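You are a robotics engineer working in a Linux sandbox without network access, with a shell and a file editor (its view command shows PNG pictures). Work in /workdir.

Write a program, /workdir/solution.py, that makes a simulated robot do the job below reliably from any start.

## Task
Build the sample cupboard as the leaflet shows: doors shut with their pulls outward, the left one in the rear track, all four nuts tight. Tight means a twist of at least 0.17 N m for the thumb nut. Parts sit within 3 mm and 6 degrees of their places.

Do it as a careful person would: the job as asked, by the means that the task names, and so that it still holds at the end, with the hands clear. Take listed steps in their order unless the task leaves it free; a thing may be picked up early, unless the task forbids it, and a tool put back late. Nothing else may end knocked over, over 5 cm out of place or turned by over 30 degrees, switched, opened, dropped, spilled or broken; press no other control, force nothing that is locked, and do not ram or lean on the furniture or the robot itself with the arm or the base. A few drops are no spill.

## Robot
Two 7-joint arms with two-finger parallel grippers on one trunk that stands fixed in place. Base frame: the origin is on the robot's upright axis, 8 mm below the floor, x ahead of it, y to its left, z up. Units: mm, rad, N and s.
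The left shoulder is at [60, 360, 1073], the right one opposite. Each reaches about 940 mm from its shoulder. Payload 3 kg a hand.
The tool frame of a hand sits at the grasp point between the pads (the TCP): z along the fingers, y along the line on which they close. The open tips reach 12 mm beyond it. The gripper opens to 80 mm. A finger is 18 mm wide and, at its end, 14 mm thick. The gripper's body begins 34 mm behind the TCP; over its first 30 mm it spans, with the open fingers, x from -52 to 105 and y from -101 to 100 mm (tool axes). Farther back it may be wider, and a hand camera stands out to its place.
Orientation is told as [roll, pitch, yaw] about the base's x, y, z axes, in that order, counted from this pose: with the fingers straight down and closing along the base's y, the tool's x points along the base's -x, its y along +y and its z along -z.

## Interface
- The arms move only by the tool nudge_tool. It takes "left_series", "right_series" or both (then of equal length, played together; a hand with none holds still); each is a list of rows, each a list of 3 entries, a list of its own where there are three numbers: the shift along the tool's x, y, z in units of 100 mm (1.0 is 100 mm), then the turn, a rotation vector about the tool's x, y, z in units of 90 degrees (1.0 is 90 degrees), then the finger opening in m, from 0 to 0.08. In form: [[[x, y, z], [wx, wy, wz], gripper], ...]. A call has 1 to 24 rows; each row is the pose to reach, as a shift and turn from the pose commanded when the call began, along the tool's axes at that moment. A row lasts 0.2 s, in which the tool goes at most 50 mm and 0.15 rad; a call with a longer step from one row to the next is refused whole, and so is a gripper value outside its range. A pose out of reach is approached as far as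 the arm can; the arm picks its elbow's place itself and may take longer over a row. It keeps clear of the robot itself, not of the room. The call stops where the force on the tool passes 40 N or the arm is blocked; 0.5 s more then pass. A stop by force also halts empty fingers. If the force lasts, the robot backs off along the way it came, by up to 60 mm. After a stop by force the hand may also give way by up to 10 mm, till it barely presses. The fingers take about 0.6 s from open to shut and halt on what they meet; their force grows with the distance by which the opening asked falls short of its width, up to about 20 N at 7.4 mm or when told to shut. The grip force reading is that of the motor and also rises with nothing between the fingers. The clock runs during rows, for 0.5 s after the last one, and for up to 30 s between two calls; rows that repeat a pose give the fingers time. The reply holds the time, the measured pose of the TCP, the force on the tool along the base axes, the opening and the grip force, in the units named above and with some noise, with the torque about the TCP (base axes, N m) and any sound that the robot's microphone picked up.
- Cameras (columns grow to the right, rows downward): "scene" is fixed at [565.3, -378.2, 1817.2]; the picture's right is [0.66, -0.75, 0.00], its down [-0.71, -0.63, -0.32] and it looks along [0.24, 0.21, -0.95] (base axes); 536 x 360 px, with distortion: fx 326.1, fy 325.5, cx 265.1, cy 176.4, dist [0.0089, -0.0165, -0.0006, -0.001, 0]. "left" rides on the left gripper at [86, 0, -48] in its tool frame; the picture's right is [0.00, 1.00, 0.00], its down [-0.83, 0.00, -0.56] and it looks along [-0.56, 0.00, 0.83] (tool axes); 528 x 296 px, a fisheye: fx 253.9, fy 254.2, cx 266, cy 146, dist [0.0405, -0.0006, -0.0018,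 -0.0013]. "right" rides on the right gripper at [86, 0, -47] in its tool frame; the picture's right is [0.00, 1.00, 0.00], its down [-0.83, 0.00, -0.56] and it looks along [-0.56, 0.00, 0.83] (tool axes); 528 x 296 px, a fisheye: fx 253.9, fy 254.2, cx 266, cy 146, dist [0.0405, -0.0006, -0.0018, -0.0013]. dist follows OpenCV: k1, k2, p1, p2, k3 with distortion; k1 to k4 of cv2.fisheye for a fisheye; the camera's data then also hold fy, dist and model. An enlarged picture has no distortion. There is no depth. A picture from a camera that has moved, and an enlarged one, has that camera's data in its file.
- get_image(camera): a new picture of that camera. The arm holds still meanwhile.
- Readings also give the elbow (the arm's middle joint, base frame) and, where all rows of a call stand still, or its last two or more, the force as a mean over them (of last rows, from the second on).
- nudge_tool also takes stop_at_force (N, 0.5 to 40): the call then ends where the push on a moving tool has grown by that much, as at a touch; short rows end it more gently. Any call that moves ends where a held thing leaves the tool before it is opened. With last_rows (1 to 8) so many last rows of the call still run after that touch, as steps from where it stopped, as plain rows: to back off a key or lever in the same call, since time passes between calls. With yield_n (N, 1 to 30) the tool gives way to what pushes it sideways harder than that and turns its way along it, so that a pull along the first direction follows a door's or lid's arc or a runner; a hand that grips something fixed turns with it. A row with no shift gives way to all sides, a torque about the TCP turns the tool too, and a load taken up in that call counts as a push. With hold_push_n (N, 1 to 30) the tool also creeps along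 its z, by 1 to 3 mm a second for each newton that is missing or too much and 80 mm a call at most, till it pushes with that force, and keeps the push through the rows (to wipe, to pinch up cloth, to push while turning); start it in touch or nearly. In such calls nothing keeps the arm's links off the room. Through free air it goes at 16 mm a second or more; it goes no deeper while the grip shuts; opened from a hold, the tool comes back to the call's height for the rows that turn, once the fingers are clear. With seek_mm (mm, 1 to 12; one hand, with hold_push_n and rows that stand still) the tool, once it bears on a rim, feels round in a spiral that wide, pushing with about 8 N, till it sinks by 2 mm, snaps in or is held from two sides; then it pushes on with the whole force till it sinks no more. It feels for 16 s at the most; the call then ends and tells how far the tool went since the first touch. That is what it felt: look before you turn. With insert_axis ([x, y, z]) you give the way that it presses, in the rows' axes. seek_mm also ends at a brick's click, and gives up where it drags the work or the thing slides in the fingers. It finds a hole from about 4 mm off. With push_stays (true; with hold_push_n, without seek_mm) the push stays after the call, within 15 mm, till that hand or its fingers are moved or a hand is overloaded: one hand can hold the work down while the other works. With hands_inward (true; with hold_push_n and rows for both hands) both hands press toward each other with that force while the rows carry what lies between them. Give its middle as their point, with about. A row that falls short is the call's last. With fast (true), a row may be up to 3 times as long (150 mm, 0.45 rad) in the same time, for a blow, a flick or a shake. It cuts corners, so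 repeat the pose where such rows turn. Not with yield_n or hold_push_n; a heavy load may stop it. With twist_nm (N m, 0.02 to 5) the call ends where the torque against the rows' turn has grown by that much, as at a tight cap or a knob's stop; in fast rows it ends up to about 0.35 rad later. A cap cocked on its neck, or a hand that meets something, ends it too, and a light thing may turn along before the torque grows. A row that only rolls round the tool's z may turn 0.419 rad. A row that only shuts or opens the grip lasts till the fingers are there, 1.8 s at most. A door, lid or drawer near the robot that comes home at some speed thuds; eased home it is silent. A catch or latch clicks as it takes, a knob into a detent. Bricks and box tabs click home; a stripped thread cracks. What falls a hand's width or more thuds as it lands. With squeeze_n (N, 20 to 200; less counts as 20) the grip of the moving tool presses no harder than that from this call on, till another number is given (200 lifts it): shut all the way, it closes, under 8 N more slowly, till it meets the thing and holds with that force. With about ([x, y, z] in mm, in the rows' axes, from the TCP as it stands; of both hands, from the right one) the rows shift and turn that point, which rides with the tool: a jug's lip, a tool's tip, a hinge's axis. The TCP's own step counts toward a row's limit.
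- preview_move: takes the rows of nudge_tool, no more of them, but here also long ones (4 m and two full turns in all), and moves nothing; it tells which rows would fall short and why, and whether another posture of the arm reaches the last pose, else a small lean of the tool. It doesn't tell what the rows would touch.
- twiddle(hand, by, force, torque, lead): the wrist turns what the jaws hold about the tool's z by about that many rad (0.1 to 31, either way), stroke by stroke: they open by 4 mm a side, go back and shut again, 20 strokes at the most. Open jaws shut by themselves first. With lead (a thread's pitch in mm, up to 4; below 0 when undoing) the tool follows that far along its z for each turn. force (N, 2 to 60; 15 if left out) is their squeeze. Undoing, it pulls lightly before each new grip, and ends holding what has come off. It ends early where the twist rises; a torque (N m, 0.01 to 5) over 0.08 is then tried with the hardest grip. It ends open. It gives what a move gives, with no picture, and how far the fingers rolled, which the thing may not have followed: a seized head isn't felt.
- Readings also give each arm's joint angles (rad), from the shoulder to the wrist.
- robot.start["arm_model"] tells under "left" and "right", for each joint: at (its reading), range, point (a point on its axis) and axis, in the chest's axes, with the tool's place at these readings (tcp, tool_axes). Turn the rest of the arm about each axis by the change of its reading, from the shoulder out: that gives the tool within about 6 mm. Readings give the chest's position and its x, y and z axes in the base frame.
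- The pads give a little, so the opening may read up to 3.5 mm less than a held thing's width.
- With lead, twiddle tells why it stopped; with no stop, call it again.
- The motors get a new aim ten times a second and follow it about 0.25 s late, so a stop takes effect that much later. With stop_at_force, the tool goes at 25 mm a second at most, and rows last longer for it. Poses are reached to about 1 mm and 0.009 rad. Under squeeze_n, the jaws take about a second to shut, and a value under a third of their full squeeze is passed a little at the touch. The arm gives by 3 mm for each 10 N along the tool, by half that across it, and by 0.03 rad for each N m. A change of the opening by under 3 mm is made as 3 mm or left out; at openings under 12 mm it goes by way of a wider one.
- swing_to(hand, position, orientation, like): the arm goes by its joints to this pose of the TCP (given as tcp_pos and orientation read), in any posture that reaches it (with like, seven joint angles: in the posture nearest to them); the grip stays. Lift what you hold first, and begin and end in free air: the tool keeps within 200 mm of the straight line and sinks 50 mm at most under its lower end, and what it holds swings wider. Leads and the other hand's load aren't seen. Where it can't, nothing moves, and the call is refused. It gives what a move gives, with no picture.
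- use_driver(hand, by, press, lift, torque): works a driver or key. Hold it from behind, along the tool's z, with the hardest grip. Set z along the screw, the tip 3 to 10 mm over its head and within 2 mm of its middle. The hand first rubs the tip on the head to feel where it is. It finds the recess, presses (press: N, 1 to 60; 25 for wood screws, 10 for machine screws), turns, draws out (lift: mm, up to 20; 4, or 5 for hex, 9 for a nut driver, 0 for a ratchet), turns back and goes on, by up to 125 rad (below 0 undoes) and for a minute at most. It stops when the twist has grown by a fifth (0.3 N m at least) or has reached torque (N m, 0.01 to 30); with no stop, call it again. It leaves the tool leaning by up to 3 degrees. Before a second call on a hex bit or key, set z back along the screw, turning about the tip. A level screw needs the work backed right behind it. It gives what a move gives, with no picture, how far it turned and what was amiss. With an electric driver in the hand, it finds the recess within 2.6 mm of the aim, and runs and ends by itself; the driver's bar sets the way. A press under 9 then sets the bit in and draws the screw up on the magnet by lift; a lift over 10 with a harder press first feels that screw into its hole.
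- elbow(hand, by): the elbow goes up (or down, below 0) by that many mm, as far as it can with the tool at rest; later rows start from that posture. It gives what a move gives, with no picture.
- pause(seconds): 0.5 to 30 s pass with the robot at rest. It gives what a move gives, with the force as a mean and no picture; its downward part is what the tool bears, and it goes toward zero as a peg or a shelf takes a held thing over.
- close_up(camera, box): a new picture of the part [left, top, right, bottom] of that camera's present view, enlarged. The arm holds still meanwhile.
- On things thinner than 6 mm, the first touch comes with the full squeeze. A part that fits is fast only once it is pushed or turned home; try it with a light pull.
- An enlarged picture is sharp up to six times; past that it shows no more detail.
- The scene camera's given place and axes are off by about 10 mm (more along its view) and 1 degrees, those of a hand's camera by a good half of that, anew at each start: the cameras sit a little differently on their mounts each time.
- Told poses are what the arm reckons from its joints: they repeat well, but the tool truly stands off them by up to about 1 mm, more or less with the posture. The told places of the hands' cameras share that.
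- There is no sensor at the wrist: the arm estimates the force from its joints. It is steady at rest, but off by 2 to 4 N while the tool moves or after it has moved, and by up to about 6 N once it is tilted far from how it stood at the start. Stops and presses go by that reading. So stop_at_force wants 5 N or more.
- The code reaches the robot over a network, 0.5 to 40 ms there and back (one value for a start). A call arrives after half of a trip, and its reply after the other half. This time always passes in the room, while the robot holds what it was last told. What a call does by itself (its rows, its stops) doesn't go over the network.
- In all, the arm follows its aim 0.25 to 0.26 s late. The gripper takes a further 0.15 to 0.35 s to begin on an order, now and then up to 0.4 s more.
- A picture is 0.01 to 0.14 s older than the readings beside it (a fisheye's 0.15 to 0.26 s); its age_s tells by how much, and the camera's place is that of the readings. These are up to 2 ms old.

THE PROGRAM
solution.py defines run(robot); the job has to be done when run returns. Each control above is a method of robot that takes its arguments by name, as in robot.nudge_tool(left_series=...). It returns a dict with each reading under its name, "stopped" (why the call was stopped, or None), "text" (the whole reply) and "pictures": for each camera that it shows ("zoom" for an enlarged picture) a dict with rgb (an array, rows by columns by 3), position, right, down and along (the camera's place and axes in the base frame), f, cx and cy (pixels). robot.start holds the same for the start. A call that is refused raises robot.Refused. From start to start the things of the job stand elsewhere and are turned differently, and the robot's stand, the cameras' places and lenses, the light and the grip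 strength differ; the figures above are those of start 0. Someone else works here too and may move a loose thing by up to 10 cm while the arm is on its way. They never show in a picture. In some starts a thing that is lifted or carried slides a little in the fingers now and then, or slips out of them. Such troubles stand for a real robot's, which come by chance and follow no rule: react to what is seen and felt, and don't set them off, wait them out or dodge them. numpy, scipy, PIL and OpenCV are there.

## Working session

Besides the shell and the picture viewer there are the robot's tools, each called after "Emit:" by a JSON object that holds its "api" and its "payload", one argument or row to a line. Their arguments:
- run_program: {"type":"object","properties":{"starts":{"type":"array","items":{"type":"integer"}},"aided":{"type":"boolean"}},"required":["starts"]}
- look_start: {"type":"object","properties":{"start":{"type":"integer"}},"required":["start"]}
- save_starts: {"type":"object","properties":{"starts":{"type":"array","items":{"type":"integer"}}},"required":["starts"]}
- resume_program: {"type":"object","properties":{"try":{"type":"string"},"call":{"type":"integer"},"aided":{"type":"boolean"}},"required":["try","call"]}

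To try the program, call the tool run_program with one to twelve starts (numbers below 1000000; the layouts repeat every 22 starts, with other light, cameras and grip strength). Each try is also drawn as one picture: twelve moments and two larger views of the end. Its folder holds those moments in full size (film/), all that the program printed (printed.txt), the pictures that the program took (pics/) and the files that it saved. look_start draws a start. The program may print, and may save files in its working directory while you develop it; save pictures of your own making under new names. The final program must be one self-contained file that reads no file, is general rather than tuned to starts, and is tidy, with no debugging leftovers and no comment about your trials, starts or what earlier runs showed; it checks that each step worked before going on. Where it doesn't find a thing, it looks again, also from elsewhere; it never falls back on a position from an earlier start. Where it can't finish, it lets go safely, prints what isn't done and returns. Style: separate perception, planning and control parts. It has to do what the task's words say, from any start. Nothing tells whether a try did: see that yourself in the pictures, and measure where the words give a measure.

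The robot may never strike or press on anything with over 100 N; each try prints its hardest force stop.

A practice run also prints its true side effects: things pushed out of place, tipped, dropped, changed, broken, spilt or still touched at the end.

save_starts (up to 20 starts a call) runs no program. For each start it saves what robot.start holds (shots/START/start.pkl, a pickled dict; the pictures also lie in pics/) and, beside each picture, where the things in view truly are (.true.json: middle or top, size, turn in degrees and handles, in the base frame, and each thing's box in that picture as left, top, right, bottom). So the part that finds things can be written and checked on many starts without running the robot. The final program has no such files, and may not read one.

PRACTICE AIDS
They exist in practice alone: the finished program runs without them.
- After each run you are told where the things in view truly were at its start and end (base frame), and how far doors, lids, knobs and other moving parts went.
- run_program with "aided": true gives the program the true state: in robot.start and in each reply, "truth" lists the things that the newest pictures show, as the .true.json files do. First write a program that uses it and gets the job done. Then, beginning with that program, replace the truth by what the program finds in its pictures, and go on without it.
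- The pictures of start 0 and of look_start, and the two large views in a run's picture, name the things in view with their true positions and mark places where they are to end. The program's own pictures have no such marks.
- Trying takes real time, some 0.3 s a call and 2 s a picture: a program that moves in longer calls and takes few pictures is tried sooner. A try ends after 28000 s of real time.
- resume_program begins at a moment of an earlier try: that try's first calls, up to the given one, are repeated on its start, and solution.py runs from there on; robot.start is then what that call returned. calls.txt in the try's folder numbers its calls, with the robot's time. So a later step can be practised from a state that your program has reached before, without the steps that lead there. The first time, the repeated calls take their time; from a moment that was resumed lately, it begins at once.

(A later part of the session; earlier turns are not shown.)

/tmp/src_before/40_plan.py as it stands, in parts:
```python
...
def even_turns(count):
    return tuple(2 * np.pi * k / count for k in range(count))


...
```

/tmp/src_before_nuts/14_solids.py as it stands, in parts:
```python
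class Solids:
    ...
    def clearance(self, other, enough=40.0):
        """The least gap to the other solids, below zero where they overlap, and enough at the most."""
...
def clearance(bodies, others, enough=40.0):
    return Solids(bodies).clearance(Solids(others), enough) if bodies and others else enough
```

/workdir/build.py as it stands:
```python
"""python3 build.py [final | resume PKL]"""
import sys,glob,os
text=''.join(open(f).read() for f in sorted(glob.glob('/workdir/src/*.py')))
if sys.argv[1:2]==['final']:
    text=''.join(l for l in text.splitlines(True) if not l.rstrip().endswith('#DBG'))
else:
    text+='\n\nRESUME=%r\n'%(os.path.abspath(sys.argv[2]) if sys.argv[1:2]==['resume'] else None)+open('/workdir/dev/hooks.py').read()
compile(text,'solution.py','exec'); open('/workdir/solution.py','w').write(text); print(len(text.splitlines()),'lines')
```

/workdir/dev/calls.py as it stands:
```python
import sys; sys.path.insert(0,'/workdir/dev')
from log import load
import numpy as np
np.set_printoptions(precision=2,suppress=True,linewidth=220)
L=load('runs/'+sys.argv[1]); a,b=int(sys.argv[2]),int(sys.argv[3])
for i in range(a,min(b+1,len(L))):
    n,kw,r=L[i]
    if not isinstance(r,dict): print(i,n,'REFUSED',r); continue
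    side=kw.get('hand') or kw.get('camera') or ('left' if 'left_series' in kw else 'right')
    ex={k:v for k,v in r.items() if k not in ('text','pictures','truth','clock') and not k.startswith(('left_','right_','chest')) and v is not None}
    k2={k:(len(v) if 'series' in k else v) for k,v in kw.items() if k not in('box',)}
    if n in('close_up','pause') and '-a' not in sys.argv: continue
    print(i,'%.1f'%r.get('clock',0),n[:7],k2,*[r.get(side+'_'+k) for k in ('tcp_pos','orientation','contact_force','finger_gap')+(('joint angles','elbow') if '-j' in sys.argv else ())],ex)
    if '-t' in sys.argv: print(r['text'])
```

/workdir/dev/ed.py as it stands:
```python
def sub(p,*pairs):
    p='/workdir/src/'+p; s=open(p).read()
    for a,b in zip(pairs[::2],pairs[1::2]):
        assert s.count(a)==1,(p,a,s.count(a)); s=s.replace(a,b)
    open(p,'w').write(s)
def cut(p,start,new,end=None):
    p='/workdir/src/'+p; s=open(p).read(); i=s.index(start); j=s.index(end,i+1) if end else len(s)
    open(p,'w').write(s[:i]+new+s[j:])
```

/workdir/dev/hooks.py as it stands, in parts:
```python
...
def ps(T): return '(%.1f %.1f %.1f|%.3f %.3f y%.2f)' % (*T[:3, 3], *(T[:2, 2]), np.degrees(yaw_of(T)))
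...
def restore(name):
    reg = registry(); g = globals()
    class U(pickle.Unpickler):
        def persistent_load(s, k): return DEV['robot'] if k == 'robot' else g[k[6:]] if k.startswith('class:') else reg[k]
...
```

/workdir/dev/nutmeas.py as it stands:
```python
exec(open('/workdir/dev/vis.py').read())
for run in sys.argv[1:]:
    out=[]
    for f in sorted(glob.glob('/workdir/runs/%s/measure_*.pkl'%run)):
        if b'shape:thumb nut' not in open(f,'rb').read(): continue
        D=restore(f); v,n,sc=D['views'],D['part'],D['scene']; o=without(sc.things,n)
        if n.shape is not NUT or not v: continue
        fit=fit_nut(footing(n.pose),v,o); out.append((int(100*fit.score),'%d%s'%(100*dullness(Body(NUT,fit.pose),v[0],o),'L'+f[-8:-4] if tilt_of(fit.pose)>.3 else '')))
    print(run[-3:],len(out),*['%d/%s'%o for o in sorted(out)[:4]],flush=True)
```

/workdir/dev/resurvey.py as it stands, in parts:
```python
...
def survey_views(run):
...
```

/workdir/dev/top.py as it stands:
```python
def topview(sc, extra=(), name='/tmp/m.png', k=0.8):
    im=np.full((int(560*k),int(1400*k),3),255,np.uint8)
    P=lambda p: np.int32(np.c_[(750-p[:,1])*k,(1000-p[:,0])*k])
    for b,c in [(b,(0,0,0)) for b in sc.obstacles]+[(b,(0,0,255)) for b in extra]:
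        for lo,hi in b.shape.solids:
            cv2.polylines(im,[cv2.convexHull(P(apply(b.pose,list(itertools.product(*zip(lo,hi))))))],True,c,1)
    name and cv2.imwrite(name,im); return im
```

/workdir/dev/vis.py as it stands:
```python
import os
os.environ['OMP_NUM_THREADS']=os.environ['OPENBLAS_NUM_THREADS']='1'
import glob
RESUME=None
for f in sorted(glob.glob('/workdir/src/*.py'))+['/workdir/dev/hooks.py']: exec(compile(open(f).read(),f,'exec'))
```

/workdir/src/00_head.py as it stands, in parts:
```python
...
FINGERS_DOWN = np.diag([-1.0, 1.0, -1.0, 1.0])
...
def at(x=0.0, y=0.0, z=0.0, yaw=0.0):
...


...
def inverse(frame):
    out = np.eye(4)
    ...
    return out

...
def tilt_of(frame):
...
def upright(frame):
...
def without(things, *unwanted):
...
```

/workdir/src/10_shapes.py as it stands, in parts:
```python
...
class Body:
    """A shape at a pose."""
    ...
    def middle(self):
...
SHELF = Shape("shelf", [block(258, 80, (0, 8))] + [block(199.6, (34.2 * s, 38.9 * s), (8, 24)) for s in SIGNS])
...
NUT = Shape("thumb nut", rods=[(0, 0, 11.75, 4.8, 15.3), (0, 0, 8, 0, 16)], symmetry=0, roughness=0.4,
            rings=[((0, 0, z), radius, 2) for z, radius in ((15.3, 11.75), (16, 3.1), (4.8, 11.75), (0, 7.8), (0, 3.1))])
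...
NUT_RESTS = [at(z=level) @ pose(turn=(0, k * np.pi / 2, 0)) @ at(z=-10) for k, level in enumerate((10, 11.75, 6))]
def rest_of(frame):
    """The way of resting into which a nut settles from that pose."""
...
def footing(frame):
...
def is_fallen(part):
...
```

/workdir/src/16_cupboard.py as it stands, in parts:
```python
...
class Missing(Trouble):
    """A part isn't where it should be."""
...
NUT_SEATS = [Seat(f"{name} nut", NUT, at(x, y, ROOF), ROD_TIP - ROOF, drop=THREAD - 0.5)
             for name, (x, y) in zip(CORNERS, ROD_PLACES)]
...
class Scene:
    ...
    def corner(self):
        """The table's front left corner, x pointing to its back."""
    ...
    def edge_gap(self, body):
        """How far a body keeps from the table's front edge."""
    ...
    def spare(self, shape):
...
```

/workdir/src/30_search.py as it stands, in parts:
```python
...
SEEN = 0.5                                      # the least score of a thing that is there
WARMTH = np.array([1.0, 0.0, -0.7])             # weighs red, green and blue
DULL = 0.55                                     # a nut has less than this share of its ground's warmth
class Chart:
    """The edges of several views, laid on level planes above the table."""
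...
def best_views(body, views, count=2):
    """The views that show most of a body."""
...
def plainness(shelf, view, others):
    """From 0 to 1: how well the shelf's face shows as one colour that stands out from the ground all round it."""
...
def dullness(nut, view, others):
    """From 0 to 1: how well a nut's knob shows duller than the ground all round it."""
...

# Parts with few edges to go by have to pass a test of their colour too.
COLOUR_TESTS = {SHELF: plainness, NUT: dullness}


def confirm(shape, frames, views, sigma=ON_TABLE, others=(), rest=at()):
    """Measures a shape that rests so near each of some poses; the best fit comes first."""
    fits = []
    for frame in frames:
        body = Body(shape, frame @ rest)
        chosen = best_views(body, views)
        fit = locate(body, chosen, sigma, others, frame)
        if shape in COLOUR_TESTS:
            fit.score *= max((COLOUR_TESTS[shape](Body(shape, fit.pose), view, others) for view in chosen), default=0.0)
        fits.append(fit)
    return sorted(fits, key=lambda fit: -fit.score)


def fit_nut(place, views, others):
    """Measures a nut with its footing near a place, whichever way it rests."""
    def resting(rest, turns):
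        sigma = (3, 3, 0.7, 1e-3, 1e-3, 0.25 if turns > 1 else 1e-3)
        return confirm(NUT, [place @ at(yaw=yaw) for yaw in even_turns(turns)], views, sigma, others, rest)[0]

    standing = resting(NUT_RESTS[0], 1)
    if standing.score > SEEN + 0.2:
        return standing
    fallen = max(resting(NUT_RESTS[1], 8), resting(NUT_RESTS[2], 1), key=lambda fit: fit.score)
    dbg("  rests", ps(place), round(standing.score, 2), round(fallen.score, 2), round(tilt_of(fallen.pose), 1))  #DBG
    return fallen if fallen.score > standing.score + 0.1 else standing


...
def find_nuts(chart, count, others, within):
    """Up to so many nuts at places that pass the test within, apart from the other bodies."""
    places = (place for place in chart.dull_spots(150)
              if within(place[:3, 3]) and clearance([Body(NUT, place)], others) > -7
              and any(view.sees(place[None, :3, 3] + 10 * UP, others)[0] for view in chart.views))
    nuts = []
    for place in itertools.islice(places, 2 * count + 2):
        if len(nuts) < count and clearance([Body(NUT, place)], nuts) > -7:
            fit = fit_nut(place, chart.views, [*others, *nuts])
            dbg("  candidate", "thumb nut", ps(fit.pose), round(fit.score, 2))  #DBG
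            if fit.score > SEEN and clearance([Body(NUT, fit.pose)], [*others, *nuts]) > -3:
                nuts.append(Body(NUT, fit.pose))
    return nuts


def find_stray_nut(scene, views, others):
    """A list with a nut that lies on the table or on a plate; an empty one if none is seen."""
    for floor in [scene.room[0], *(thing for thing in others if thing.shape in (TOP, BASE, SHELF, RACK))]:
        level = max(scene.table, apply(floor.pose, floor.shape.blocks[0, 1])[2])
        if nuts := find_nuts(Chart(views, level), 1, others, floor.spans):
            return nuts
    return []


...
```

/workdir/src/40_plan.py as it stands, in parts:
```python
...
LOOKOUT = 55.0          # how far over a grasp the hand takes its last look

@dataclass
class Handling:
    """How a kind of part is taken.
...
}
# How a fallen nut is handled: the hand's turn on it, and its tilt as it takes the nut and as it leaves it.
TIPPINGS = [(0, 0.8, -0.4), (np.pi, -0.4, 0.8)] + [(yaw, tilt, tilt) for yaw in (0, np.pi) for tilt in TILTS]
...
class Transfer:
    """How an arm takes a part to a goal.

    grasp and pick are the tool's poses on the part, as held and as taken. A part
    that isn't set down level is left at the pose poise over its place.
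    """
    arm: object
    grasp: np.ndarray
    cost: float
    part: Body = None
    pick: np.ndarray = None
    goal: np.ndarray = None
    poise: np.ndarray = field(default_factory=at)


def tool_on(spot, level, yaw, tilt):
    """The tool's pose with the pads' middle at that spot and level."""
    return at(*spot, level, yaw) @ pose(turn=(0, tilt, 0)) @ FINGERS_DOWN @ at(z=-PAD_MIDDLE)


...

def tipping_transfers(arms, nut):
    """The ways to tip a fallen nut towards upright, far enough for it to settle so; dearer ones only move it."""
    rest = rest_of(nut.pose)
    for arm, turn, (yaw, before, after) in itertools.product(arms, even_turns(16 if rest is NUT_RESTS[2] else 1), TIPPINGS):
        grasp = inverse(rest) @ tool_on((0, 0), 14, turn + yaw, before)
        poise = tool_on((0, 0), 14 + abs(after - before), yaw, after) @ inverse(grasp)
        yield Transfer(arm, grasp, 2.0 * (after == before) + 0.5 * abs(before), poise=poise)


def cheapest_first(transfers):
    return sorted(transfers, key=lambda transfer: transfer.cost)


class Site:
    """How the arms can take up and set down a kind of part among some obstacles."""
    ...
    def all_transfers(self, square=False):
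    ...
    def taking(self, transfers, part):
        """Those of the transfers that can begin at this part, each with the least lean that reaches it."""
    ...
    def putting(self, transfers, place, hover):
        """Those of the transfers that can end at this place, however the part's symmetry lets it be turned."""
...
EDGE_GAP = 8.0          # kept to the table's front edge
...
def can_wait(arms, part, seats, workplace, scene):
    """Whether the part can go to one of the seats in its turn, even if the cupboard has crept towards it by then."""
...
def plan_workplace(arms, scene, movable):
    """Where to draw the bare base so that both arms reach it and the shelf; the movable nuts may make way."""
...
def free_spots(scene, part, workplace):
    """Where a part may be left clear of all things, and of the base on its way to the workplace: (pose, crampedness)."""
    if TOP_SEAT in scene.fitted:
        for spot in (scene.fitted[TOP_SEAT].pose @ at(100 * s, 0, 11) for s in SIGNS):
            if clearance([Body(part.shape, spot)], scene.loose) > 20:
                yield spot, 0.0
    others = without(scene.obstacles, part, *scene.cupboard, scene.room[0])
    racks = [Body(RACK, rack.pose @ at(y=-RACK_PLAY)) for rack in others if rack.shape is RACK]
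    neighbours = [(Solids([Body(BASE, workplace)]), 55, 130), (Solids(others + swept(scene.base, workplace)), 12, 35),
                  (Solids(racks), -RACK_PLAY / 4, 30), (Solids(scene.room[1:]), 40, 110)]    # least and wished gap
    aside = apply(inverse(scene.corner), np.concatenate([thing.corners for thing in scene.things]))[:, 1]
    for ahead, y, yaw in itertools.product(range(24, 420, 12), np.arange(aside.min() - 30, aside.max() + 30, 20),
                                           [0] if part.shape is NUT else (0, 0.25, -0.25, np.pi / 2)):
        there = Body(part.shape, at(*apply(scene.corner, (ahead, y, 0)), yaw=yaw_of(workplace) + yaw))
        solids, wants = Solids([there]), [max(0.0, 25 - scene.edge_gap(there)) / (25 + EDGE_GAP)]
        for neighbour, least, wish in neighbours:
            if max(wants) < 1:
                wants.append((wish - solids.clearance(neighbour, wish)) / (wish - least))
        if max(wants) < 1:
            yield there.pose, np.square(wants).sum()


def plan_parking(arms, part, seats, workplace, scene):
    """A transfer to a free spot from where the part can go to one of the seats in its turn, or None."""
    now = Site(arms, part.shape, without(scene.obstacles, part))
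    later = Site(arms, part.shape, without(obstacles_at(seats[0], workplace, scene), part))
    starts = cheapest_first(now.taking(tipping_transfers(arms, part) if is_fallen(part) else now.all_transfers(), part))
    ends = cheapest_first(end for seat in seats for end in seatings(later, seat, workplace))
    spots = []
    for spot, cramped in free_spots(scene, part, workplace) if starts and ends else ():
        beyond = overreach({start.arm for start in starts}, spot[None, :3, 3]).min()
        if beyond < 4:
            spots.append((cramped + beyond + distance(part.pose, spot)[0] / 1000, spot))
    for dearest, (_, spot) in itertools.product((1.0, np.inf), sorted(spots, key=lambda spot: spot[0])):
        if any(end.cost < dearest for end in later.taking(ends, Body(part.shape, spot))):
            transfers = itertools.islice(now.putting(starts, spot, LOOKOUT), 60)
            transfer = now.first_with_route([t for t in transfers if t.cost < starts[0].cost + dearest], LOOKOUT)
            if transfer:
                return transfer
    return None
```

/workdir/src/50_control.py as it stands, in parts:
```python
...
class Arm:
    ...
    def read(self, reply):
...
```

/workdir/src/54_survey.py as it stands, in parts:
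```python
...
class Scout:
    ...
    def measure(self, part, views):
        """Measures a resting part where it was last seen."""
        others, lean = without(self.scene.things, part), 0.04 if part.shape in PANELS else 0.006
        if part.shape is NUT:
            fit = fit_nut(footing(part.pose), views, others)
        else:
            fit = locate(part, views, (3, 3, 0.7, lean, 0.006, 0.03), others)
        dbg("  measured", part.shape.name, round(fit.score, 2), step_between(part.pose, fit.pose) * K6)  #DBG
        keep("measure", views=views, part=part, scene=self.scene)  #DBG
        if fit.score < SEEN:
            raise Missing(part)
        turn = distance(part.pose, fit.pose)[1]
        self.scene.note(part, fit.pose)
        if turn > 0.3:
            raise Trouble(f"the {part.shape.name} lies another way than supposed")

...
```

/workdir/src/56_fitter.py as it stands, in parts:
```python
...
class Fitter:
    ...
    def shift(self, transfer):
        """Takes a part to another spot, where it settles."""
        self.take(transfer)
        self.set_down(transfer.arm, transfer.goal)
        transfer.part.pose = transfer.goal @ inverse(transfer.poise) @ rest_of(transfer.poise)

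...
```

View /tmp/m.png

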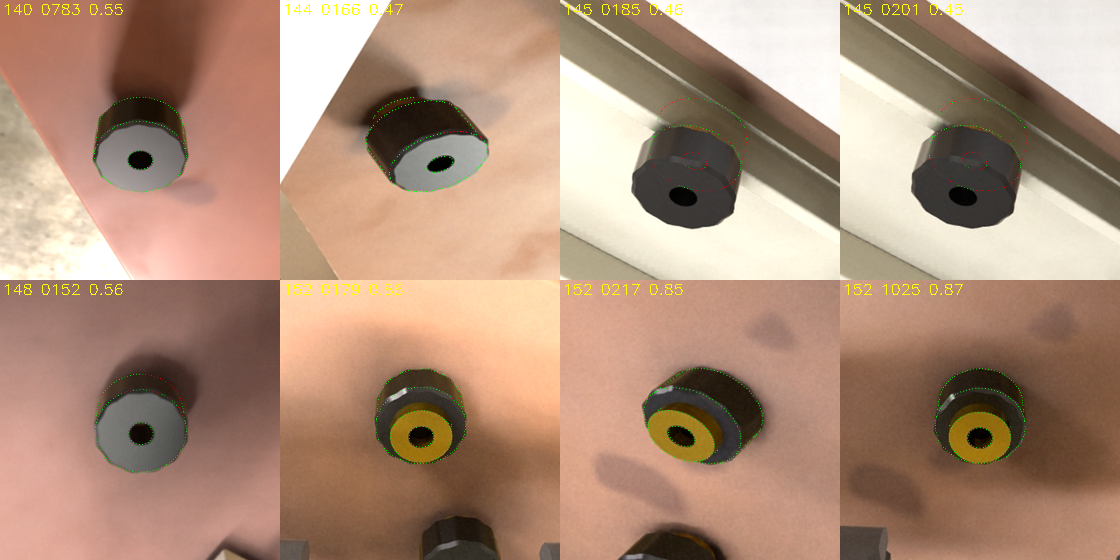

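```bash
cd /workdir && cat > /tmp/e.py <<'E'
exec(open('/workdir/dev/ed.py').read())
sub('30_search.py','''# Parts with few edges to go by have to pass a test of their colour too.
COLOUR_TESTS = {SHELF: plainness, NUT: dullness}


''','','''        if shape in COLOUR_TESTS:
            fit.score *= max((COLOUR_TESTS[shape](Body(shape''','''        if shape is SHELF:      # it has few edges to go by
            fit.score *= max((plainness(Body(shape''',
'''WARMTH = np''','''NUT_SEEN = 0.6                                  # the same for a nut, whose outline is short
WARMTH = np''',"standing.score > SEEN + 0.2","standing.score > NUT_SEEN + 0.15")
cut('30_search.py','''    nuts = []
    for place in itertools.islice(places, 2''','''    fits = [fit_nut(place, chart.views, others) for place in itertools.islice(places, count and 2 * count + 1)]
    nuts = []
    for fit in fits:
        nut = Body(NUT, fit.pose)
        fit.score *= max((dullness(nut, view, others) for view in best_views(nut, chart.views)), default=0.0)
    for fit in sorted(fits, key=lambda fit: -fit.score):
        dbg("  candidate", "thumb nut", ps(fit.pose), round(fit.score, 2))  #DBG
        if fit.score > NUT_SEEN and clearance([Body(NUT, fit.pose)], [*others, *nuts]) > -3:
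            nuts.append(Body(NUT, fit.pose))
    return nuts[:count]


''','def find_stray_nut(')
sub('54_survey.py','''        if fit.score < SEEN:
            raise Missing(part)
        turn''','''        if fit.score < (NUT_SEEN if part.shape is NUT else SEEN):
            raise Missing(part)
        turn''')
E
python3 /tmp/e.py; cat > dev/nutstat.py <<'E'
import sys; A=sys.argv[1:]; sys.argv=sys.argv[:1]
exec(open('/workdir/dev/resurvey.py').read())
for run in A:
    job,looks,truth=survey_views(run); tiles=[v for vs in looks for v in vs[:-1]]; sc=job.scene
    others=[t for t in sc.things if t.shape is not NUT]; out=[]
    def dbg(*a): a[0]=='  candidate' and out.append('%d%s'%(100*a[3],'' if '0.000 y' in a[2] else 'L'))
    nuts=find_nuts(Chart(tiles,sc.table),4,others,lambda p: np.linalg.norm(p-sc.base.middle)<500)
    print(run[-3:],len(nuts),*out[:7],flush=True)
E
R=$(cd runs; ls -d 016_* 018_*); (python3 dev/nutmeas.py $R > /tmp/o1 2>&1 & python3 dev/nutstat.py $R > /tmp/o2 2>&1; wait); paste <(sed 's/\/[0-9]*//g' /tmp/o1) /tmp/o2; dev/d 018_start145 "TROUBLE|SLIP|found" | head -8
```

```text
132 5 83 84 85 85	132 4 90 86 84 84 40L 26 25L
133 7 14 75 76 85	133 4 90 89 89 89 48L 34 27
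134 7 79 81 84 84	134 4 90 89 86 86 28 28 25L
135 3 81 86 87	135 4 90 89 88 85 35 28L 22
136 6 73 76 80 83	136 4 87 85 82 78 31 31L 20
137 4 81 81 81 86	137 4 88 78 77 73 37L 31L 0L
138 9 74 74 77 78	138 4 80 80 80 78 34L 20L 19
139 4 74 79 82 84	139 4 84 84 82 77 21 14 12
140 9 12 79 83 83	140 4 90 89 87 86 22 18 13
141 9 72 75 78 78	141 4 90 86 83 82 32L 26 0L
142 8 77 77 79 79	142 4 87 83 82 78 27 26 23
143 11 76 76 80 81	143 4 88 88 86 79 26L 25L 25L
144 7 75 75 75 79	144 4 88 86 86 85 30 28 0L
145 6 44 45 80 81	145 4 88 88 87 86 39L 37 27
146 4 78 80 80 80	146 4 86 86 85 84 83 44 0L
147 13 26L0121 73 73 76	147 4 89 88 85 83 39L 38L 27
148 11 72 72 75 76	148 4 87 81 79 79 33 31 22
149 10 69 70 73 77	149 4 83 80 78 74 32L 27L 10L
150 11 71 74 75 75	150 4 80 75 74 73 36L 34L 33
151 13 20 65 69 71	151 4 85 84 83 81 23L 22 11L
152 17 20 22 72 75	152 4 91 91 90 88 22 20 20
153 12 70 72 73 73	153 4 86 85 83 80 23L 21 19
154 TROUBLE the left arm was stopped on its way advance>make_room>put_aside>take>grasp>go_over>make_way>go><genexpr>>try_to_go>travel
185 TROUBLE the thumb nut isn't where it was advance>make_room>check_places>measure
193 TROUBLE the left arm was stopped on its way search><genexpr>>searching_looks>park>go><genexpr>>try_to_go>travel
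201 TROUBLE the thumb nut isn't where it was advance>make_room>check_places>measure
207 TROUBLE the left arm was stopped on its way search><genexpr>>searching_looks>park>go><genexpr>>try_to_go>travel
```

```bash
cd /workdir && cat > /tmp/e.py <<'E'
exec(open('/workdir/dev/ed.py').read())
cut('40_plan.py','# How a fallen nut is handled','''# How a fallen nut is tipped: the hand's turn on it, and its tilt as it takes the nut and as it leaves it.
TIPPINGS = ((0, 0.8, -0.4), (np.pi, -0.4, 0.8))


''','@dataclass\nclass Transfer')
cut('40_plan.py','def tipping_transfers(','''def rescues(arms, nut):
    """Ways to tip a fallen nut so that it settles nearer to upright, and dearer ones that only get a nut out of a corner."""
    rest = rest_of(nut.pose)
    for arm, turn in itertools.product(arms, even_turns(1 if rest is NUT_RESTS[1] else 25)):
        foot = inverse(rest) @ at(yaw=turn)
        for yaw, before, after in TIPPINGS if is_fallen(nut) else ():
            grasp = foot @ tool_on((0, 0), 14, yaw, before)
            yield Transfer(arm, grasp, 0.0, poise=tool_on((0, 0), 15, yaw, after) @ inverse(grasp))
        for offset, yaw, tilt in itertools.product((0, 6, -6), (0, np.pi), (0, 0.2, -0.2, 0.4, -0.4)):
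            yield Transfer(arm, foot @ tool_on((offset, 0), 14, yaw, tilt), 3 + 0.1 * abs(offset) + abs(tilt), poise=rest)


''','def cheapest_first(')
sub('40_plan.py','''    starts = cheapest_first(now.taking(tipping_transfers(arms, part) if is_fallen(part) else now.all_transfers(), part))
''','''    starts = [] if is_fallen(part) else cheapest_first(now.taking(now.all_transfers(), part))
    if not starts and part.shape is NUT:
        starts = cheapest_first(now.taking(rescues(arms, part), part))
''')
E
python3 /tmp/e.py; cat > /tmp/t.py <<'E'
exec(open('/workdir/dev/vis.py').read()); exec(open('/workdir/dev/top.py').read())
job=restore('/workdir/runs/024_start152/job_0078.pkl')['job']; sc=job.scene
n=min(sc.spare(NUT),key=lambda n:np.hypot(*(n.middle[:2]-(572,186)))); wp=plan_workplace(job.arms,sc,sc.spare(NUT))
def test(p):
    n.pose=p; t0=time.time(); t=plan_parking(job.arms,n,NUT_SEATS,wp,sc)
    print(ps(footing(p)),round(tilt_of(p),1),t and (t.arm.side,round(t.cost,1),ps(p@t.pick@FINGERS_DOWN),ps(t.goal@t.grasp@FINGERS_DOWN),round(tilt_of(t.goal),2)),'%.0fs'%(time.time()-t0),flush=True)
test(at(602.4,199.6,sc.table))
for y in even_turns(8): test(at(552,177,sc.table,y)@NUT_RESTS[1])
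test(at(552,177,sc.table)@NUT_RESTS[2])
job=restore(sorted(glob.glob('/workdir/runs/024_start135/job_*.pkl'))[0])['job']; sc=job.scene
n=min(sc.spare(NUT),key=lambda n:np.hypot(*(n.middle[:2]-(594,405)))); wp=plan_workplace(job.arms,sc,sc.spare(NUT)); test(n.pose)
wp=plan_workplace(job.arms,sc,without(sc.spare(NUT),n)); print(ps(wp),can_wait(job.arms,n,NUT_SEATS,wp,sc))
E
python3 /tmp/t.py | sed 's/np.float64//g'
```

```text
(602.4 199.6 737.3|0.000 0.000 y0.00) 0.0 ('right', (5.6), '(595.4 199.6 753.6|-0.389 0.000 y0.00)', '(515.7 -218.9 753.6|0.011 -0.389 y91.56)', (0.0)) 7s
(552.0 177.0 737.3|0.000 0.000 y0.00) 1.6 ('right', (3.9), '(552.0 177.0 753.8|0.000 0.000 y0.00)', '(539.5 -212.2 753.8|0.000 -0.000 y46.56)', (1.57)) 3s
(552.0 177.0 737.3|-0.000 0.000 y45.00) 1.6 ('right', (3.8), '(552.0 177.0 753.8|-0.000 0.000 y45.00)', '(539.5 -212.2 753.8|0.000 -0.000 y46.56)', (1.57)) 4s
(552.0 177.0 737.3|0.000 0.000 y90.00) 1.6 ('left', (4.1), '(552.0 176.5 753.8|-0.000 -0.199 y-90.00)', '(539.0 -212.2 753.8|-0.199 -0.005 y-178.44)', (1.57)) 4s
(552.0 177.0 737.3|-0.000 -0.000 y135.00) 1.6 ('right', (3.8), '(551.6 177.4 753.8|-0.140 0.140 y135.00)', '(540.0 -212.2 753.8|0.199 0.005 y1.56)', (1.57)) 3s
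(552.0 177.0 737.3|0.000 0.000 y180.00) 1.6 ('right', (0.7), '(551.0 177.0 753.6|-0.389 0.000 y-0.00)', '(538.2 -211.0 754.0|-0.521 0.493 y136.56)', (0.37)) 4s
(552.0 177.0 737.3|0.000 -0.000 y-135.00) 1.6 ('left', (1.0), '(550.7 175.7 753.0|-0.507 -0.507 y-135.00)', '(538.5 -212.3 754.6|-0.389 -0.011 y1.56)', (0.37)) 3s
(552.0 177.0 737.3|0.000 0.000 y-90.00) 1.6 ('left', (4.1), '(552.0 176.5 753.8|-0.000 -0.199 y-90.00)', '(539.0 -212.2 753.8|-0.199 -0.005 y-178.44)', (1.57)) 3s
(552.0 177.0 737.3|0.000 0.000 y-45.00) 1.6 ('right', (3.8), '(551.6 177.4 753.8|-0.140 0.140 y135.00)', '(540.0 -212.2 753.8|0.199 0.005 y1.56)', (1.57)) 3s
(552.0 177.0 737.3|0.000 0.000 y0.00) 3.1 ('right', (0.7), '(551.0 176.9 753.6|-0.386 -0.049 y7.20)', '(538.2 -211.0 754.0|-0.521 0.493 y136.56)', (1.94)) 6s
(593.9 405.2 731.2|0.000 -0.000 y-0.00) 0.0 None 4s
(582.4 196.1 731.0|0.000 0.000 y-78.41) False
```

```bash
cd /workdir && cat > /tmp/e.py <<'E'
exec(open('/workdir/dev/ed.py').read())
cut('40_plan.py','def rescues(','''def footings_of(nut):
    """A nut's footing, seen from the nut; one that rests on a face has it any way round."""
    rest = rest_of(nut.pose)
    return [inverse(rest) @ at(yaw=yaw) for yaw in even_turns(1 if rest is NUT_RESTS[1] else 17)]


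def tippings(arms, nut):
    """The ways to tip a fallen nut so far that it settles a quarter turn nearer to upright."""
    for arm, foot, (yaw, before, after) in itertools.product(arms, footings_of(nut), TIPPINGS):
        grasp = foot @ tool_on((0, 0), 14, yaw, before)
        yield Transfer(arm, grasp, 0.0, poise=tool_on((0, 0), 15, yaw, after) @ inverse(grasp))


def extractions(arms, nut):
    """The ways to get a nut out of a tight corner as it is, with the pads' edge if need be."""
    for arm, foot, offset, yaw, tilt in itertools.product(arms, footings_of(nut), (0, 6, -6), (0, np.pi), (0, 0.2, -0.2, 0.4, -0.4)):
        yield Transfer(arm, foot @ tool_on((offset, 0), 14, yaw, tilt), 0.1 * abs(offset) + abs(tilt), poise=rest_of(nut.pose))


''','def cheapest_first(')
sub('40_plan.py','''    poise: np.ndarray = field(default_factory=at)
''','''    poise: np.ndarray = field(default_factory=at)

    @property
    def outcome(self):
        """The part as it will have settled."""
        return Body(self.part.shape, self.goal @ inverse(self.poise) @ rest_of(self.poise))
''','''    starts = [] if is_fallen(part) else cheapest_first(now.taking(now.all_transfers(), part))
''','''    starts = cheapest_first(now.taking(tippings(arms, part) if is_fallen(part) else now.all_transfers(), part))
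''','rescues(arms, part)','extractions(arms, part)','''            transfers = itertools.islice(now.putting(starts, spot, LOOKOUT), 60)
''','''            transfers = itertools.islice(filter(leads_on, now.putting(starts, spot, LOOKOUT)), 60)
''','''    now = Site(arms, part.shape, without(scene.obstacles, part))
    later''','''    def leads_on(transfer):
        return not is_fallen(transfer.outcome) or any(now.taking(tippings(arms, transfer.outcome), transfer.outcome))

    now = Site(arms, part.shape, without(scene.obstacles, part))
    later''')
sub('56_fitter.py',"transfer.goal @ inverse(transfer.poise) @ rest_of(transfer.poise)","transfer.outcome.pose")
E
python3 /tmp/e.py; python3 dev/rehearse.py runs/024_start135/job_0079.pkl > /tmp/o1 2>&1 & python3 /tmp/t.py | sed 's/np.float64//g' | cut -c1-160; wait; cat /tmp/o1
```

```text
(602.4 199.6 737.3|0.000 0.000 y0.00) 0.0 ('right', (2.6), '(595.4 199.6 753.6|-0.389 0.000 y0.00)', '(515.7 -218.9 753.6|0.011 -0.389 y91.56)', (0.0)) 7s
(552.0 177.0 737.3|0.000 0.000 y0.00) 1.6 ('right', (0.9), '(552.0 177.0 753.8|0.000 0.000 y0.00)', '(539.5 -212.2 753.8|-0.000 -0.000 y-178.44)', (1.57)) 4s
(552.0 177.0 737.3|-0.000 0.000 y45.00) 1.6 ('right', (0.9), '(552.0 177.0 753.8|-0.000 0.000 y45.00)', '(539.5 -212.2 753.8|-0.000 -0.000 y-178.44)', (1.57)) 4
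(552.0 177.0 737.3|0.000 0.000 y90.00) 1.6 ('left', (1.3), '(552.0 176.5 753.8|-0.000 -0.199 y-90.00)', '(528.0 -212.1 753.8|0.199 0.005 y1.56)', (1.57)) 4s
(552.0 177.0 737.3|-0.000 -0.000 y135.00) 1.6 ('right', (1.5), '(551.3 177.7 753.6|-0.275 0.275 y135.00)', '(538.8 -211.6 753.6|-0.283 0.268 y136.56)', (1.57)) 
(552.0 177.0 737.3|0.000 0.000 y180.00) 1.6 ('right', (0.7), '(551.0 177.0 753.6|-0.389 0.000 y-0.00)', '(538.2 -211.0 754.0|-0.521 0.493 y136.56)', (0.37)) 3s
(552.0 177.0 737.3|0.000 -0.000 y-135.00) 1.6 ('left', (1.0), '(550.7 175.7 753.0|-0.507 -0.507 y-135.00)', '(526.5 -212.1 754.6|-0.389 -0.011 y1.56)', (0.37)) 
(552.0 177.0 737.3|0.000 0.000 y-90.00) 1.6 ('left', (1.1), '(552.0 176.5 753.8|-0.000 -0.199 y-90.00)', '(539.0 -212.2 753.8|-0.199 -0.005 y-178.44)', (1.57)) 
(552.0 177.0 737.3|0.000 0.000 y-45.00) 1.6 ('right', (0.8), '(551.6 177.4 753.8|-0.140 0.140 y135.00)', '(540.0 -212.2 753.8|0.199 0.005 y1.56)', (1.57)) 3s
(552.0 177.0 737.3|0.000 0.000 y0.00) 3.1 ('right', (1.1), '(550.2 177.3 753.0|-0.705 0.132 y169.41)', '(515.5 -212.9 754.6|0.011 -0.389 y91.56)', (1.94)) 6s
(593.9 405.2 731.2|0.000 -0.000 y-0.00) 0.0 None 3s
(582.4 196.1 731.0|0.000 0.000 y-78.41) False
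runs/024_start135/job_0079.pkl thum:l0.5 thum:l1.1 thum:l0.9 base:l0.3 [43s] corn:l0.3 corn:l0.3 corn:r0.4 corn:l1.0 back:l0.0 side:l0.8 side:l0.6 divi:l0.8 shel:l0.4 door:l0.8 door:l0.1 [-99,314,226] top:r0.8 thum:l0.1 thum:l0.1 thum:l0.2 thum:l0.9 thum:l0.0 shallow th2 th2 th2 do8 th4 | 88 s cpu, 920 s robot sw 46 wall 255 stray 84
```

```bash
cd /workdir && cat > /tmp/e.py <<'E'
exec(open('/workdir/dev/ed.py').read())
sub('40_plan.py',"[max(0.0, 25 - scene.edge_gap(there)) / (25 + EDGE_GAP)]","[max(0.0, (65 if is_fallen(part) else 25) - scene.edge_gap(there)) / 33]")
E
python3 /tmp/e.py; python3 build.py resume runs/024_start152/job_0078.pkl
```

```text
2785 lines
```

Emit:
{"api": "resume_program", "payload": {
  "try": "024_start152",
  "call": 78,
  "aided": true
}}

```text
start 152: the program ran to its end; ended at 428 s after 231 calls; force stops 0; side effects: none; picture: runs/027_start152/film.png
truly, at the start (base frame, mm): cupboard base middle [691.0, 77.0, 822.0], turned -88.0 degrees; corner post middle [632.0, -149.0, 814.0], turned -89.0 degrees; corner post middle [692.0, -148.0, 814.0], turned -89.0 degrees; corner post middle [752.0, -148.0, 814.0], turned -89.0 degrees; corner post middle [812.0, -147.0, 814.0], turned -89.0 degrees; back panel middle [789.0, 378.0, 811.0], turned -96.0 degrees; side panel middle [652.0, 312.0, 811.0], turned -96.0 degrees; sliding door middle [673.0, 453.0, 809.0], turned -96.0 degrees; side panel middle [713.0, 306.0, 811.0], turned -96.0 degrees; sliding door middle [734.0, 446.0, 809.0], turned -96.0 degrees; divider panel middle [601.0, 368.0, 780.0], turned -96.0 degrees; lipped shelf middle [827.0, 80.0, 749.0], turned -91.0 degrees; cupboard top middle [716.0, -319.0, 770.0], turned 154.0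 degrees; thumb nut middle [572.0, 185.0, 745.0], turned -89.0 degrees; thumb nut middle [579.0, 79.0, 745.0], turned -76.0 degrees; thumb nut middle [571.0, -43.0, 745.0], turned -1.0 degrees
truly, at the end (base frame, mm): cupboard base middle [578.0, 78.0, 822.0], turned -88.0 degrees; corner post middle [632.0, -149.0, 814.0], turned -89.0 degrees; corner post middle [692.0, -148.0, 814.0], turned -89.0 degrees; corner post middle [752.0, -148.0, 814.0], turned -89.0 degrees; corner post middle [812.0, -147.0, 814.0], turned -89.0 degrees; back panel middle [789.0, 378.0, 811.0], turned -96.0 degrees; side panel middle [652.0, 312.0, 811.0], turned -96.0 degrees; sliding door middle [673.0, 453.0, 809.0], turned -96.0 degrees; side panel middle [713.0, 306.0, 811.0], turned -96.0 degrees; sliding door middle [734.0, 446.0, 809.0], turned -96.0 degrees; divider panel middle [601.0, 368.0, 780.0], turned -96.0 degrees; lipped shelf middle [827.0, 80.0, 749.0], turned -91.0 degrees; cupboard top middle [716.0, -319.0, 770.0], turned 154.0 degrees; thumb nut middle [540.0, -211.0, 745.0], turned -43.0 degrees; thumb nut middle [659.0, -432.0, 745.0], turned -73.0 degrees; thumb nut middle [600.0, -411.0, 745.0], turned 45.0 degrees
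thing over the {part.shape.name}")
<run_path>.Trouble: the fingers met something over the thumb nut
```

```bash
cd /workdir && W=200 dev/d 027_start152 "TROUBLE|SLIP|found|RESULT|aside|take|measured|Trace" | head -70; python3 dev/calls.py 027_start152 306 310 -t | cut -c1-400
```

```text
78 aside (572.1 186.2 737.3|0.000 -0.000 y0.00) (539.5 -212.2 737.3|0.000 0.000 y46.56)
78 take thumb nut right 0.93 (0.0 0.0 12.0|0.000 0.000 y22.50) 0
84 measured thumb nut 0.73 [-0.47 -1.13 1.11 0. -0.01 0.]
102 aside (570.1 8.4 737.3|0.000 -0.000 y-0.00) (779.5 -215.1 737.3|0.000 0.000 y136.56)
102 take thumb nut right 0.49 (0.0 0.0 12.0|0.000 0.000 y-45.00) 0
106 measured thumb nut 0.84 [-1.49 0.02 1.21 -0.04 -0.02 0.]
121 aside (571.5 -41.7 737.2|-0.000 -0.000 y-0.00) (597.1 -412.9 737.3|0.000 0.000 y46.56)
121 take thumb nut right 0.41 (0.0 0.0 12.0|0.000 0.000 y0.00) 0
125 measured thumb nut 0.86 [-2.11 -1.23 1.23 -0.02 -0.04 0.]
137 aside (579.7 79.9 737.3|0.000 -0.000 y0.00) (656.8 -433.7 737.3|0.000 0.000 y1.56)
137 take thumb nut right 0.25 (0.0 0.0 12.0|0.000 0.000 y45.00) 0
141 measured thumb nut 0.83 [-1.41 -2.18 1.31 0.03 -0.03 0.]
160 measured thumb nut 0.79 [0.45 0.56 0.72 -0. -0.03 0.]
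161 measured thumb nut 0.76 [3.14 -0.84 0.55 -0.15 0.08 -0.]
162 measured thumb nut 0.78 [4.13 0.99 1.3 -0.09 0. 0.]
163 measured thumb nut 0.78 [1.23 4.19 0.96 -0.06 -0.12 0.]
163 take base left 0.18 (0.0 0.0 27.5|0.000 0.000 y90.00) 0
167 measured base 0.88 [-0.1 -0.27 -0.48 1.06 0.67 2.07]
176 RESULT room ['(539.4 -211.5 738.0|-0.000 -0.000 y46.56)', '(777.8 -212.3 737.9|-0.000 -0.000 y136.56)', '(599.2 -409.3 738.6|-0.000 0.000 y46.56)', '(658.0 -429.4 738.3|-0.000 0.000 y1.56)'] [([54
176 take thumb nut right 1.29 (-5.5 3.4 16.5|-0.169 0.105 y-31.76) 5
184 measured thumb nut 0.83 [-3.43 -0.22 1.01 -0.01 -0.04 0.]
194 RESULT dropped (782.3 -220.7 900.8|-0.052 0.189 y-75.32) [([540.0, -211.0, 745.0], 0), ([659.0, -432.0, 745.0], 0), ([600.0, -411.0, 745.0], 0)]
194 TROUBLE the thumb nut isn't where it was adv
219 found thumb nut (782.3 -220.7 737.3|-0.000 -0.000 y136.56) (807.3 -313.7 774.1|0.480 -0.877 y-57.94)
219 aside (807.3 -313.7 774.1|0.480 -0.877 y-57.94) (728.3 -444.5 749.1|0.026 -1.000 y-88.51)
219 take thumb nut right 1.18 (-4.7 -0.0 16.5|-0.980 -0.000 y180.00) 6
223 measured thumb nut 0.86 [-0.7 -0.07 1.86 10.12 -0.03 0.]
235 aside (728.3 -444.5 749.1|0.026 -1.000 y-88.51) (716.7 -452.3 742.2|-0.009 0.362 y91.49)
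235 take thumb nut right 0.17 (-4.0 0.0 11.8|-0.697 0.000 y0.00) 0
241 measured thumb nut 0.77 [0.06 0.35 -2.92 35.82 -0. -0.]
243 TROUBLE the fingers met something over the thumb nut adv>put_aside>shift>take>grasp
247 aside (728.6 -441.6 749.0|-0.010 -1.000 y-94.91) (716.7 -449.0 742.2|-0.009 0.362 y91.49)
247 take thumb nut right 0.17 (-4.0 0.0 11.8|-0.697 0.000 y0.00) 0
253 measured thumb nut 0.75 [-0.31 -0.32 -0.04 -67.26 0.03 -0.]
255 TROUBLE the fingers met something over the thumb nut adv>put_aside>shift>take>grasp
259 aside (728.3 -441.6 749.3|0.057 -0.998 y93.90) (716.7 -449.7 742.2|-0.009 0.362 y91.49)
259 take thumb nut right 0.16 (-4.0 0.0 11.8|-0.697 0.000 y0.00) 0
263 measured thumb nut 0.78 [-0.42 0.29 0.11 14.76 -0. -0.]
265 TROUBLE the fingers met something over the thumb nut adv>put_aside>shift>take>grasp
269 aside (728.6 -441.6 749.7|0.043 -0.999 y94.44) (716.7 -449.6 742.2|-0.009 0.362 y91.49)
269 take thumb nut right 0.14 (-4.0 0.0 11.8|-0.697 0.000 y0.00) 0
273 measured thumb nut 0.77 [-0.16 -0.11 0.03 13.66 -0.04 0.]
275 TROUBLE the fingers met something over the thumb nut adv>put_aside>shift>take>grasp
279 aside (728.5 -441.7 749.9|0.029 -1.000 y-92.99) (716.7 -449.5 742.2|-0.009 0.362 y91.49)
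279 take thumb nut right 0.14 (-4.0 0.0 11.8|-0.697 0.000 y0.00) 0
283 measured thumb nut 0.78 [-0.44 0.13 -0.06 -20.61 0.01 -0.]
285 TROUBLE the fingers met something over the thumb nut adv>put_aside>shift>take>grasp
289 aside (728.6 -441.6 750.3|0.050 -0.999 y170.59) (716.7 -449.7 742.2|-0.009 0.362 y91.49)
289 take thumb nut right 0.13 (-4.6 -0.0 11.0|-0.921 -0.000 y180.00) 1
297 measured thumb nut 0.8 [-0.04 -0.16 2.49 0.2 -0.01 0.]
299 TROUBLE the fingers met something over the thumb nut adv>put_aside>shift>take>grasp
303 aside (728.6 -444.1 750.3|0.049 -0.999 y-93.90) (716.7 -452.2 742.2|-0.009 0.362 y91.49)
303 take thumb nut right 0.13 (-4.6 -0.0 11.0|-0.921 -0.000 y180.00) 1
307 measured thumb nut 0.79 [-0.53 0.27 0.57 13.62 -0.02 -0.]
309 TROUBLE the fingers met something over the thumb nut adv>put_aside>shift>take>grasp
309 Traceback (most recent call last):
```

```bash
cd /workdir && cat dev/calls.py | head -20; python3 dev/calls.py 027_start152 163 166 | cut -c1-300; python3 dev/calls.py 027_start152 219 221 | cut -c1-300; python3 - <<'E'
import cv2,numpy as np
a=[cv2.imread('/workdir/runs/027_start152/v/%s_right.png'%k) for k in ('0223','0241','0297')]
cv2.imwrite('/tmp/m.png',np.hstack([cv2.resize(x,(400,400)) for x in a]))
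E
```

```text
import sys; sys.path.insert(0,'/workdir/dev')
from log import load
import numpy as np
np.set_printoptions(precision=2,suppress=True,linewidth=220)
L=load('runs/'+sys.argv[1]); a,b=int(sys.argv[2]),int(sys.argv[3])
for i in range(a,min(b+1,len(L))):
    n,kw,r=L[i]
    if not isinstance(r,dict): print(i,n,'REFUSED',r); continue
    side=kw.get('hand') or kw.get('camera') or ('left' if 'left_series' in kw else 'right')
    ex={k:v for k,v in r.items() if k not in ('text','pictures','truth','clock') and not k.startswith(('left_','right_','chest')) and v is not None}
    k2={k:(len(v) if 'series' in k else v) for k,v in kw.items() if k not in('box',)}
    if n in('close_up','pause') and '-a' not in sys.argv: continue
    print(i,'%.1f'%r.get('clock',0),n[:7],k2,*[r.get(side+'_'+k) for k in ('tcp_pos','orientation','contact_force','finger_gap')+(('joint angles','elbow') if '-j' in sys.argv else ())],ex)
    if '-t' in sys.argv: print(r['text'])
164 333.2 nudge_t {'right_series': 1} [729.2, -452.6, 797.4] [-0.003, 0.804, -1.58] [1.1, -0.2, -0.3] 42.2 {"right joints allow a turn about the tool's z of": [1.396, -5.236]}
165 335.5 nudge_t {'right_series': 9, 'stop_at_force': 12.0} [729.4, -454.5, 766.6] [-0.002, 0.794, -1.583] [-1.1, -0.8, 4.9] 42.2 {'stopped': "stopped in row 9 (right hand): the force on the tool changed by as much as was asked; the commanded pose now lies on the row's line, as far along as the too
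166 336.6 nudge_t {'left_series': 3} [309.7, 279.7, 1182.5] [0.002, -0.003, -0.004] [1.1, -1.8, -0.1] 28.1 {"left joints allow a turn about the tool's z of": [5.236, -2.967]}
220 411.0 nudge_t {'right_series': 1} [729.7, -455.7, 799.7] [0.003, -0.403, 1.618] [1.6, 0.8, 1.5] 42.2 {"right joints allow a turn about the tool's z of": [4.538, -2.094]}
221 413.3 nudge_t {'right_series': 10, 'stop_at_force': 12.0} [729.0, -455.2, 767.3] [0.004, -0.401, 1.616] [0.6, 0.7, 1.0] 42.2 {'stopped': "stopped in row 9 (right hand): the force on the tool changed by as much as was asked; the commanded pose now lies on the row's line, as far along as the tool [ WARN:0@0.009] global loadsave.cpp:275 findDecoder imread_('/workdir/runs/027_start152/v/0223_right.png'): can't open/read file: check file path/integrity
[ WARN:0@0.009] global loadsave.cpp:275 findDecoder imread_('/workdir/runs/027_start152/v/0241_right.png'): can't open/read file: check file path/integrity
[ WARN:0@0.009] global loadsave.cpp:275 findDecoder imread_('/workdir/runs/027_start152/v/0297_right.png'): can't open/read file: check file path/integrity
Traceback (most recent call last):
  File "<stdin>", line 3, in <module>
cv2.error: OpenCV(4.12.0) /io/opencv/modules/imgproc/src/resize.cpp:4208: error: (-215:Assertion failed) !ssize.empty() in function 'resize'
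```

View /tmp/m.png

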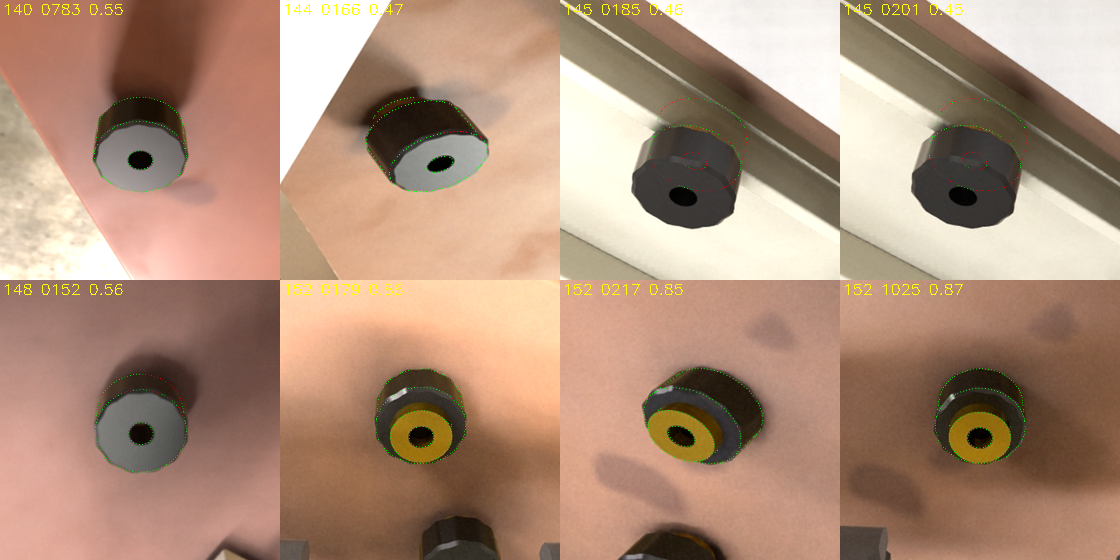

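```bash
cd /workdir && ls runs/027_start152/film | head -20; ls runs/027_start152/v | tail -12; python3 - <<'E'
import cv2,numpy as np,glob
F=sorted(glob.glob('/workdir/runs/027_start152/v/*right.png')); S=sorted(glob.glob('/workdir/runs/027_start152/v/*scene.png')); G=sorted(glob.glob('/workdir/runs/027_start152/film/*'))
a=[cv2.imread(k) for k in (F[-7],F[-1],S[-1],G[-1],G[-2],G[-3])]
a=[cv2.resize(x,(440,340)) for x in a]
cv2.imwrite('/tmp/m.png',np.vstack([np.hstack(a[:3]),np.hstack(a[3:])]))
E
```

```text
00_65s.png
01_83s.png
02_103s.png
03_115s.png
04_137s.png
05_166s.png
06_200s.png
07_250s.png
08_278s.png
09_309s.png
10_366s.png
11_428s.png
0216_zoom.png
0217_zoom.png
0218_zoom.png
0219_zoom.png
0223_zoom.png
0241_zoom.png
0253_zoom.png
0263_zoom.png
0273_zoom.png
0283_zoom.png
0297_zoom.png
0307_zoom.pngTraceback (most recent call last):
  File "<stdin>", line 3, in <module>
IndexError: list index out of range
```

View /tmp/m.png

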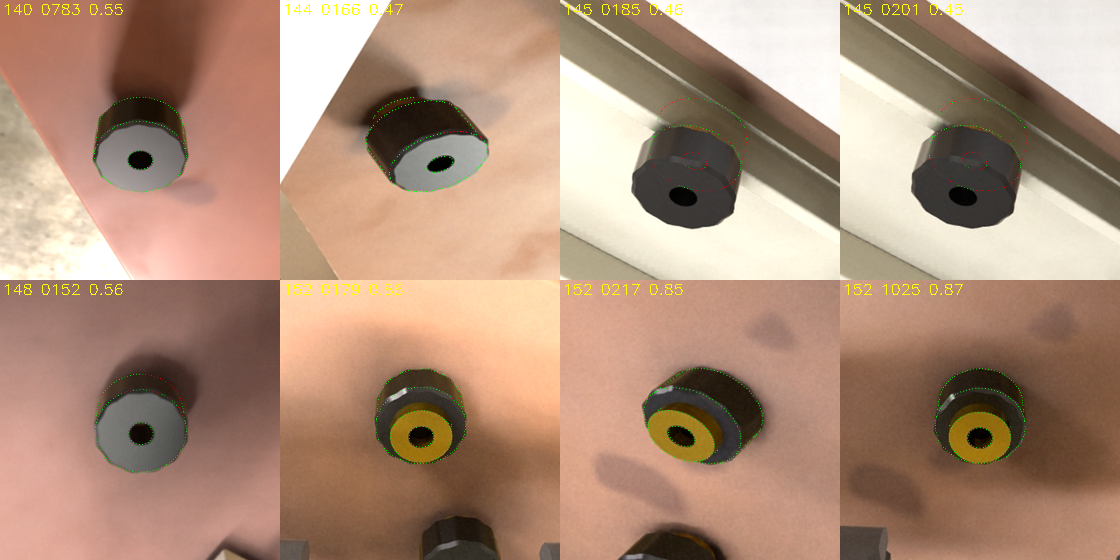

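```bash
cd /workdir && python3 - <<'E'
import cv2,numpy as np,glob
d='/workdir/runs/027_start152/'
a=[cv2.imread(d+k) for k in ('v/0241_zoom.png','film/11_428s.png')]
cv2.imwrite('/tmp/m.png',np.hstack([cv2.resize(x,(int(x.shape[1]*420/x.shape[0]),420)) for x in a])); print('ok')
E
```

```text
ok
```

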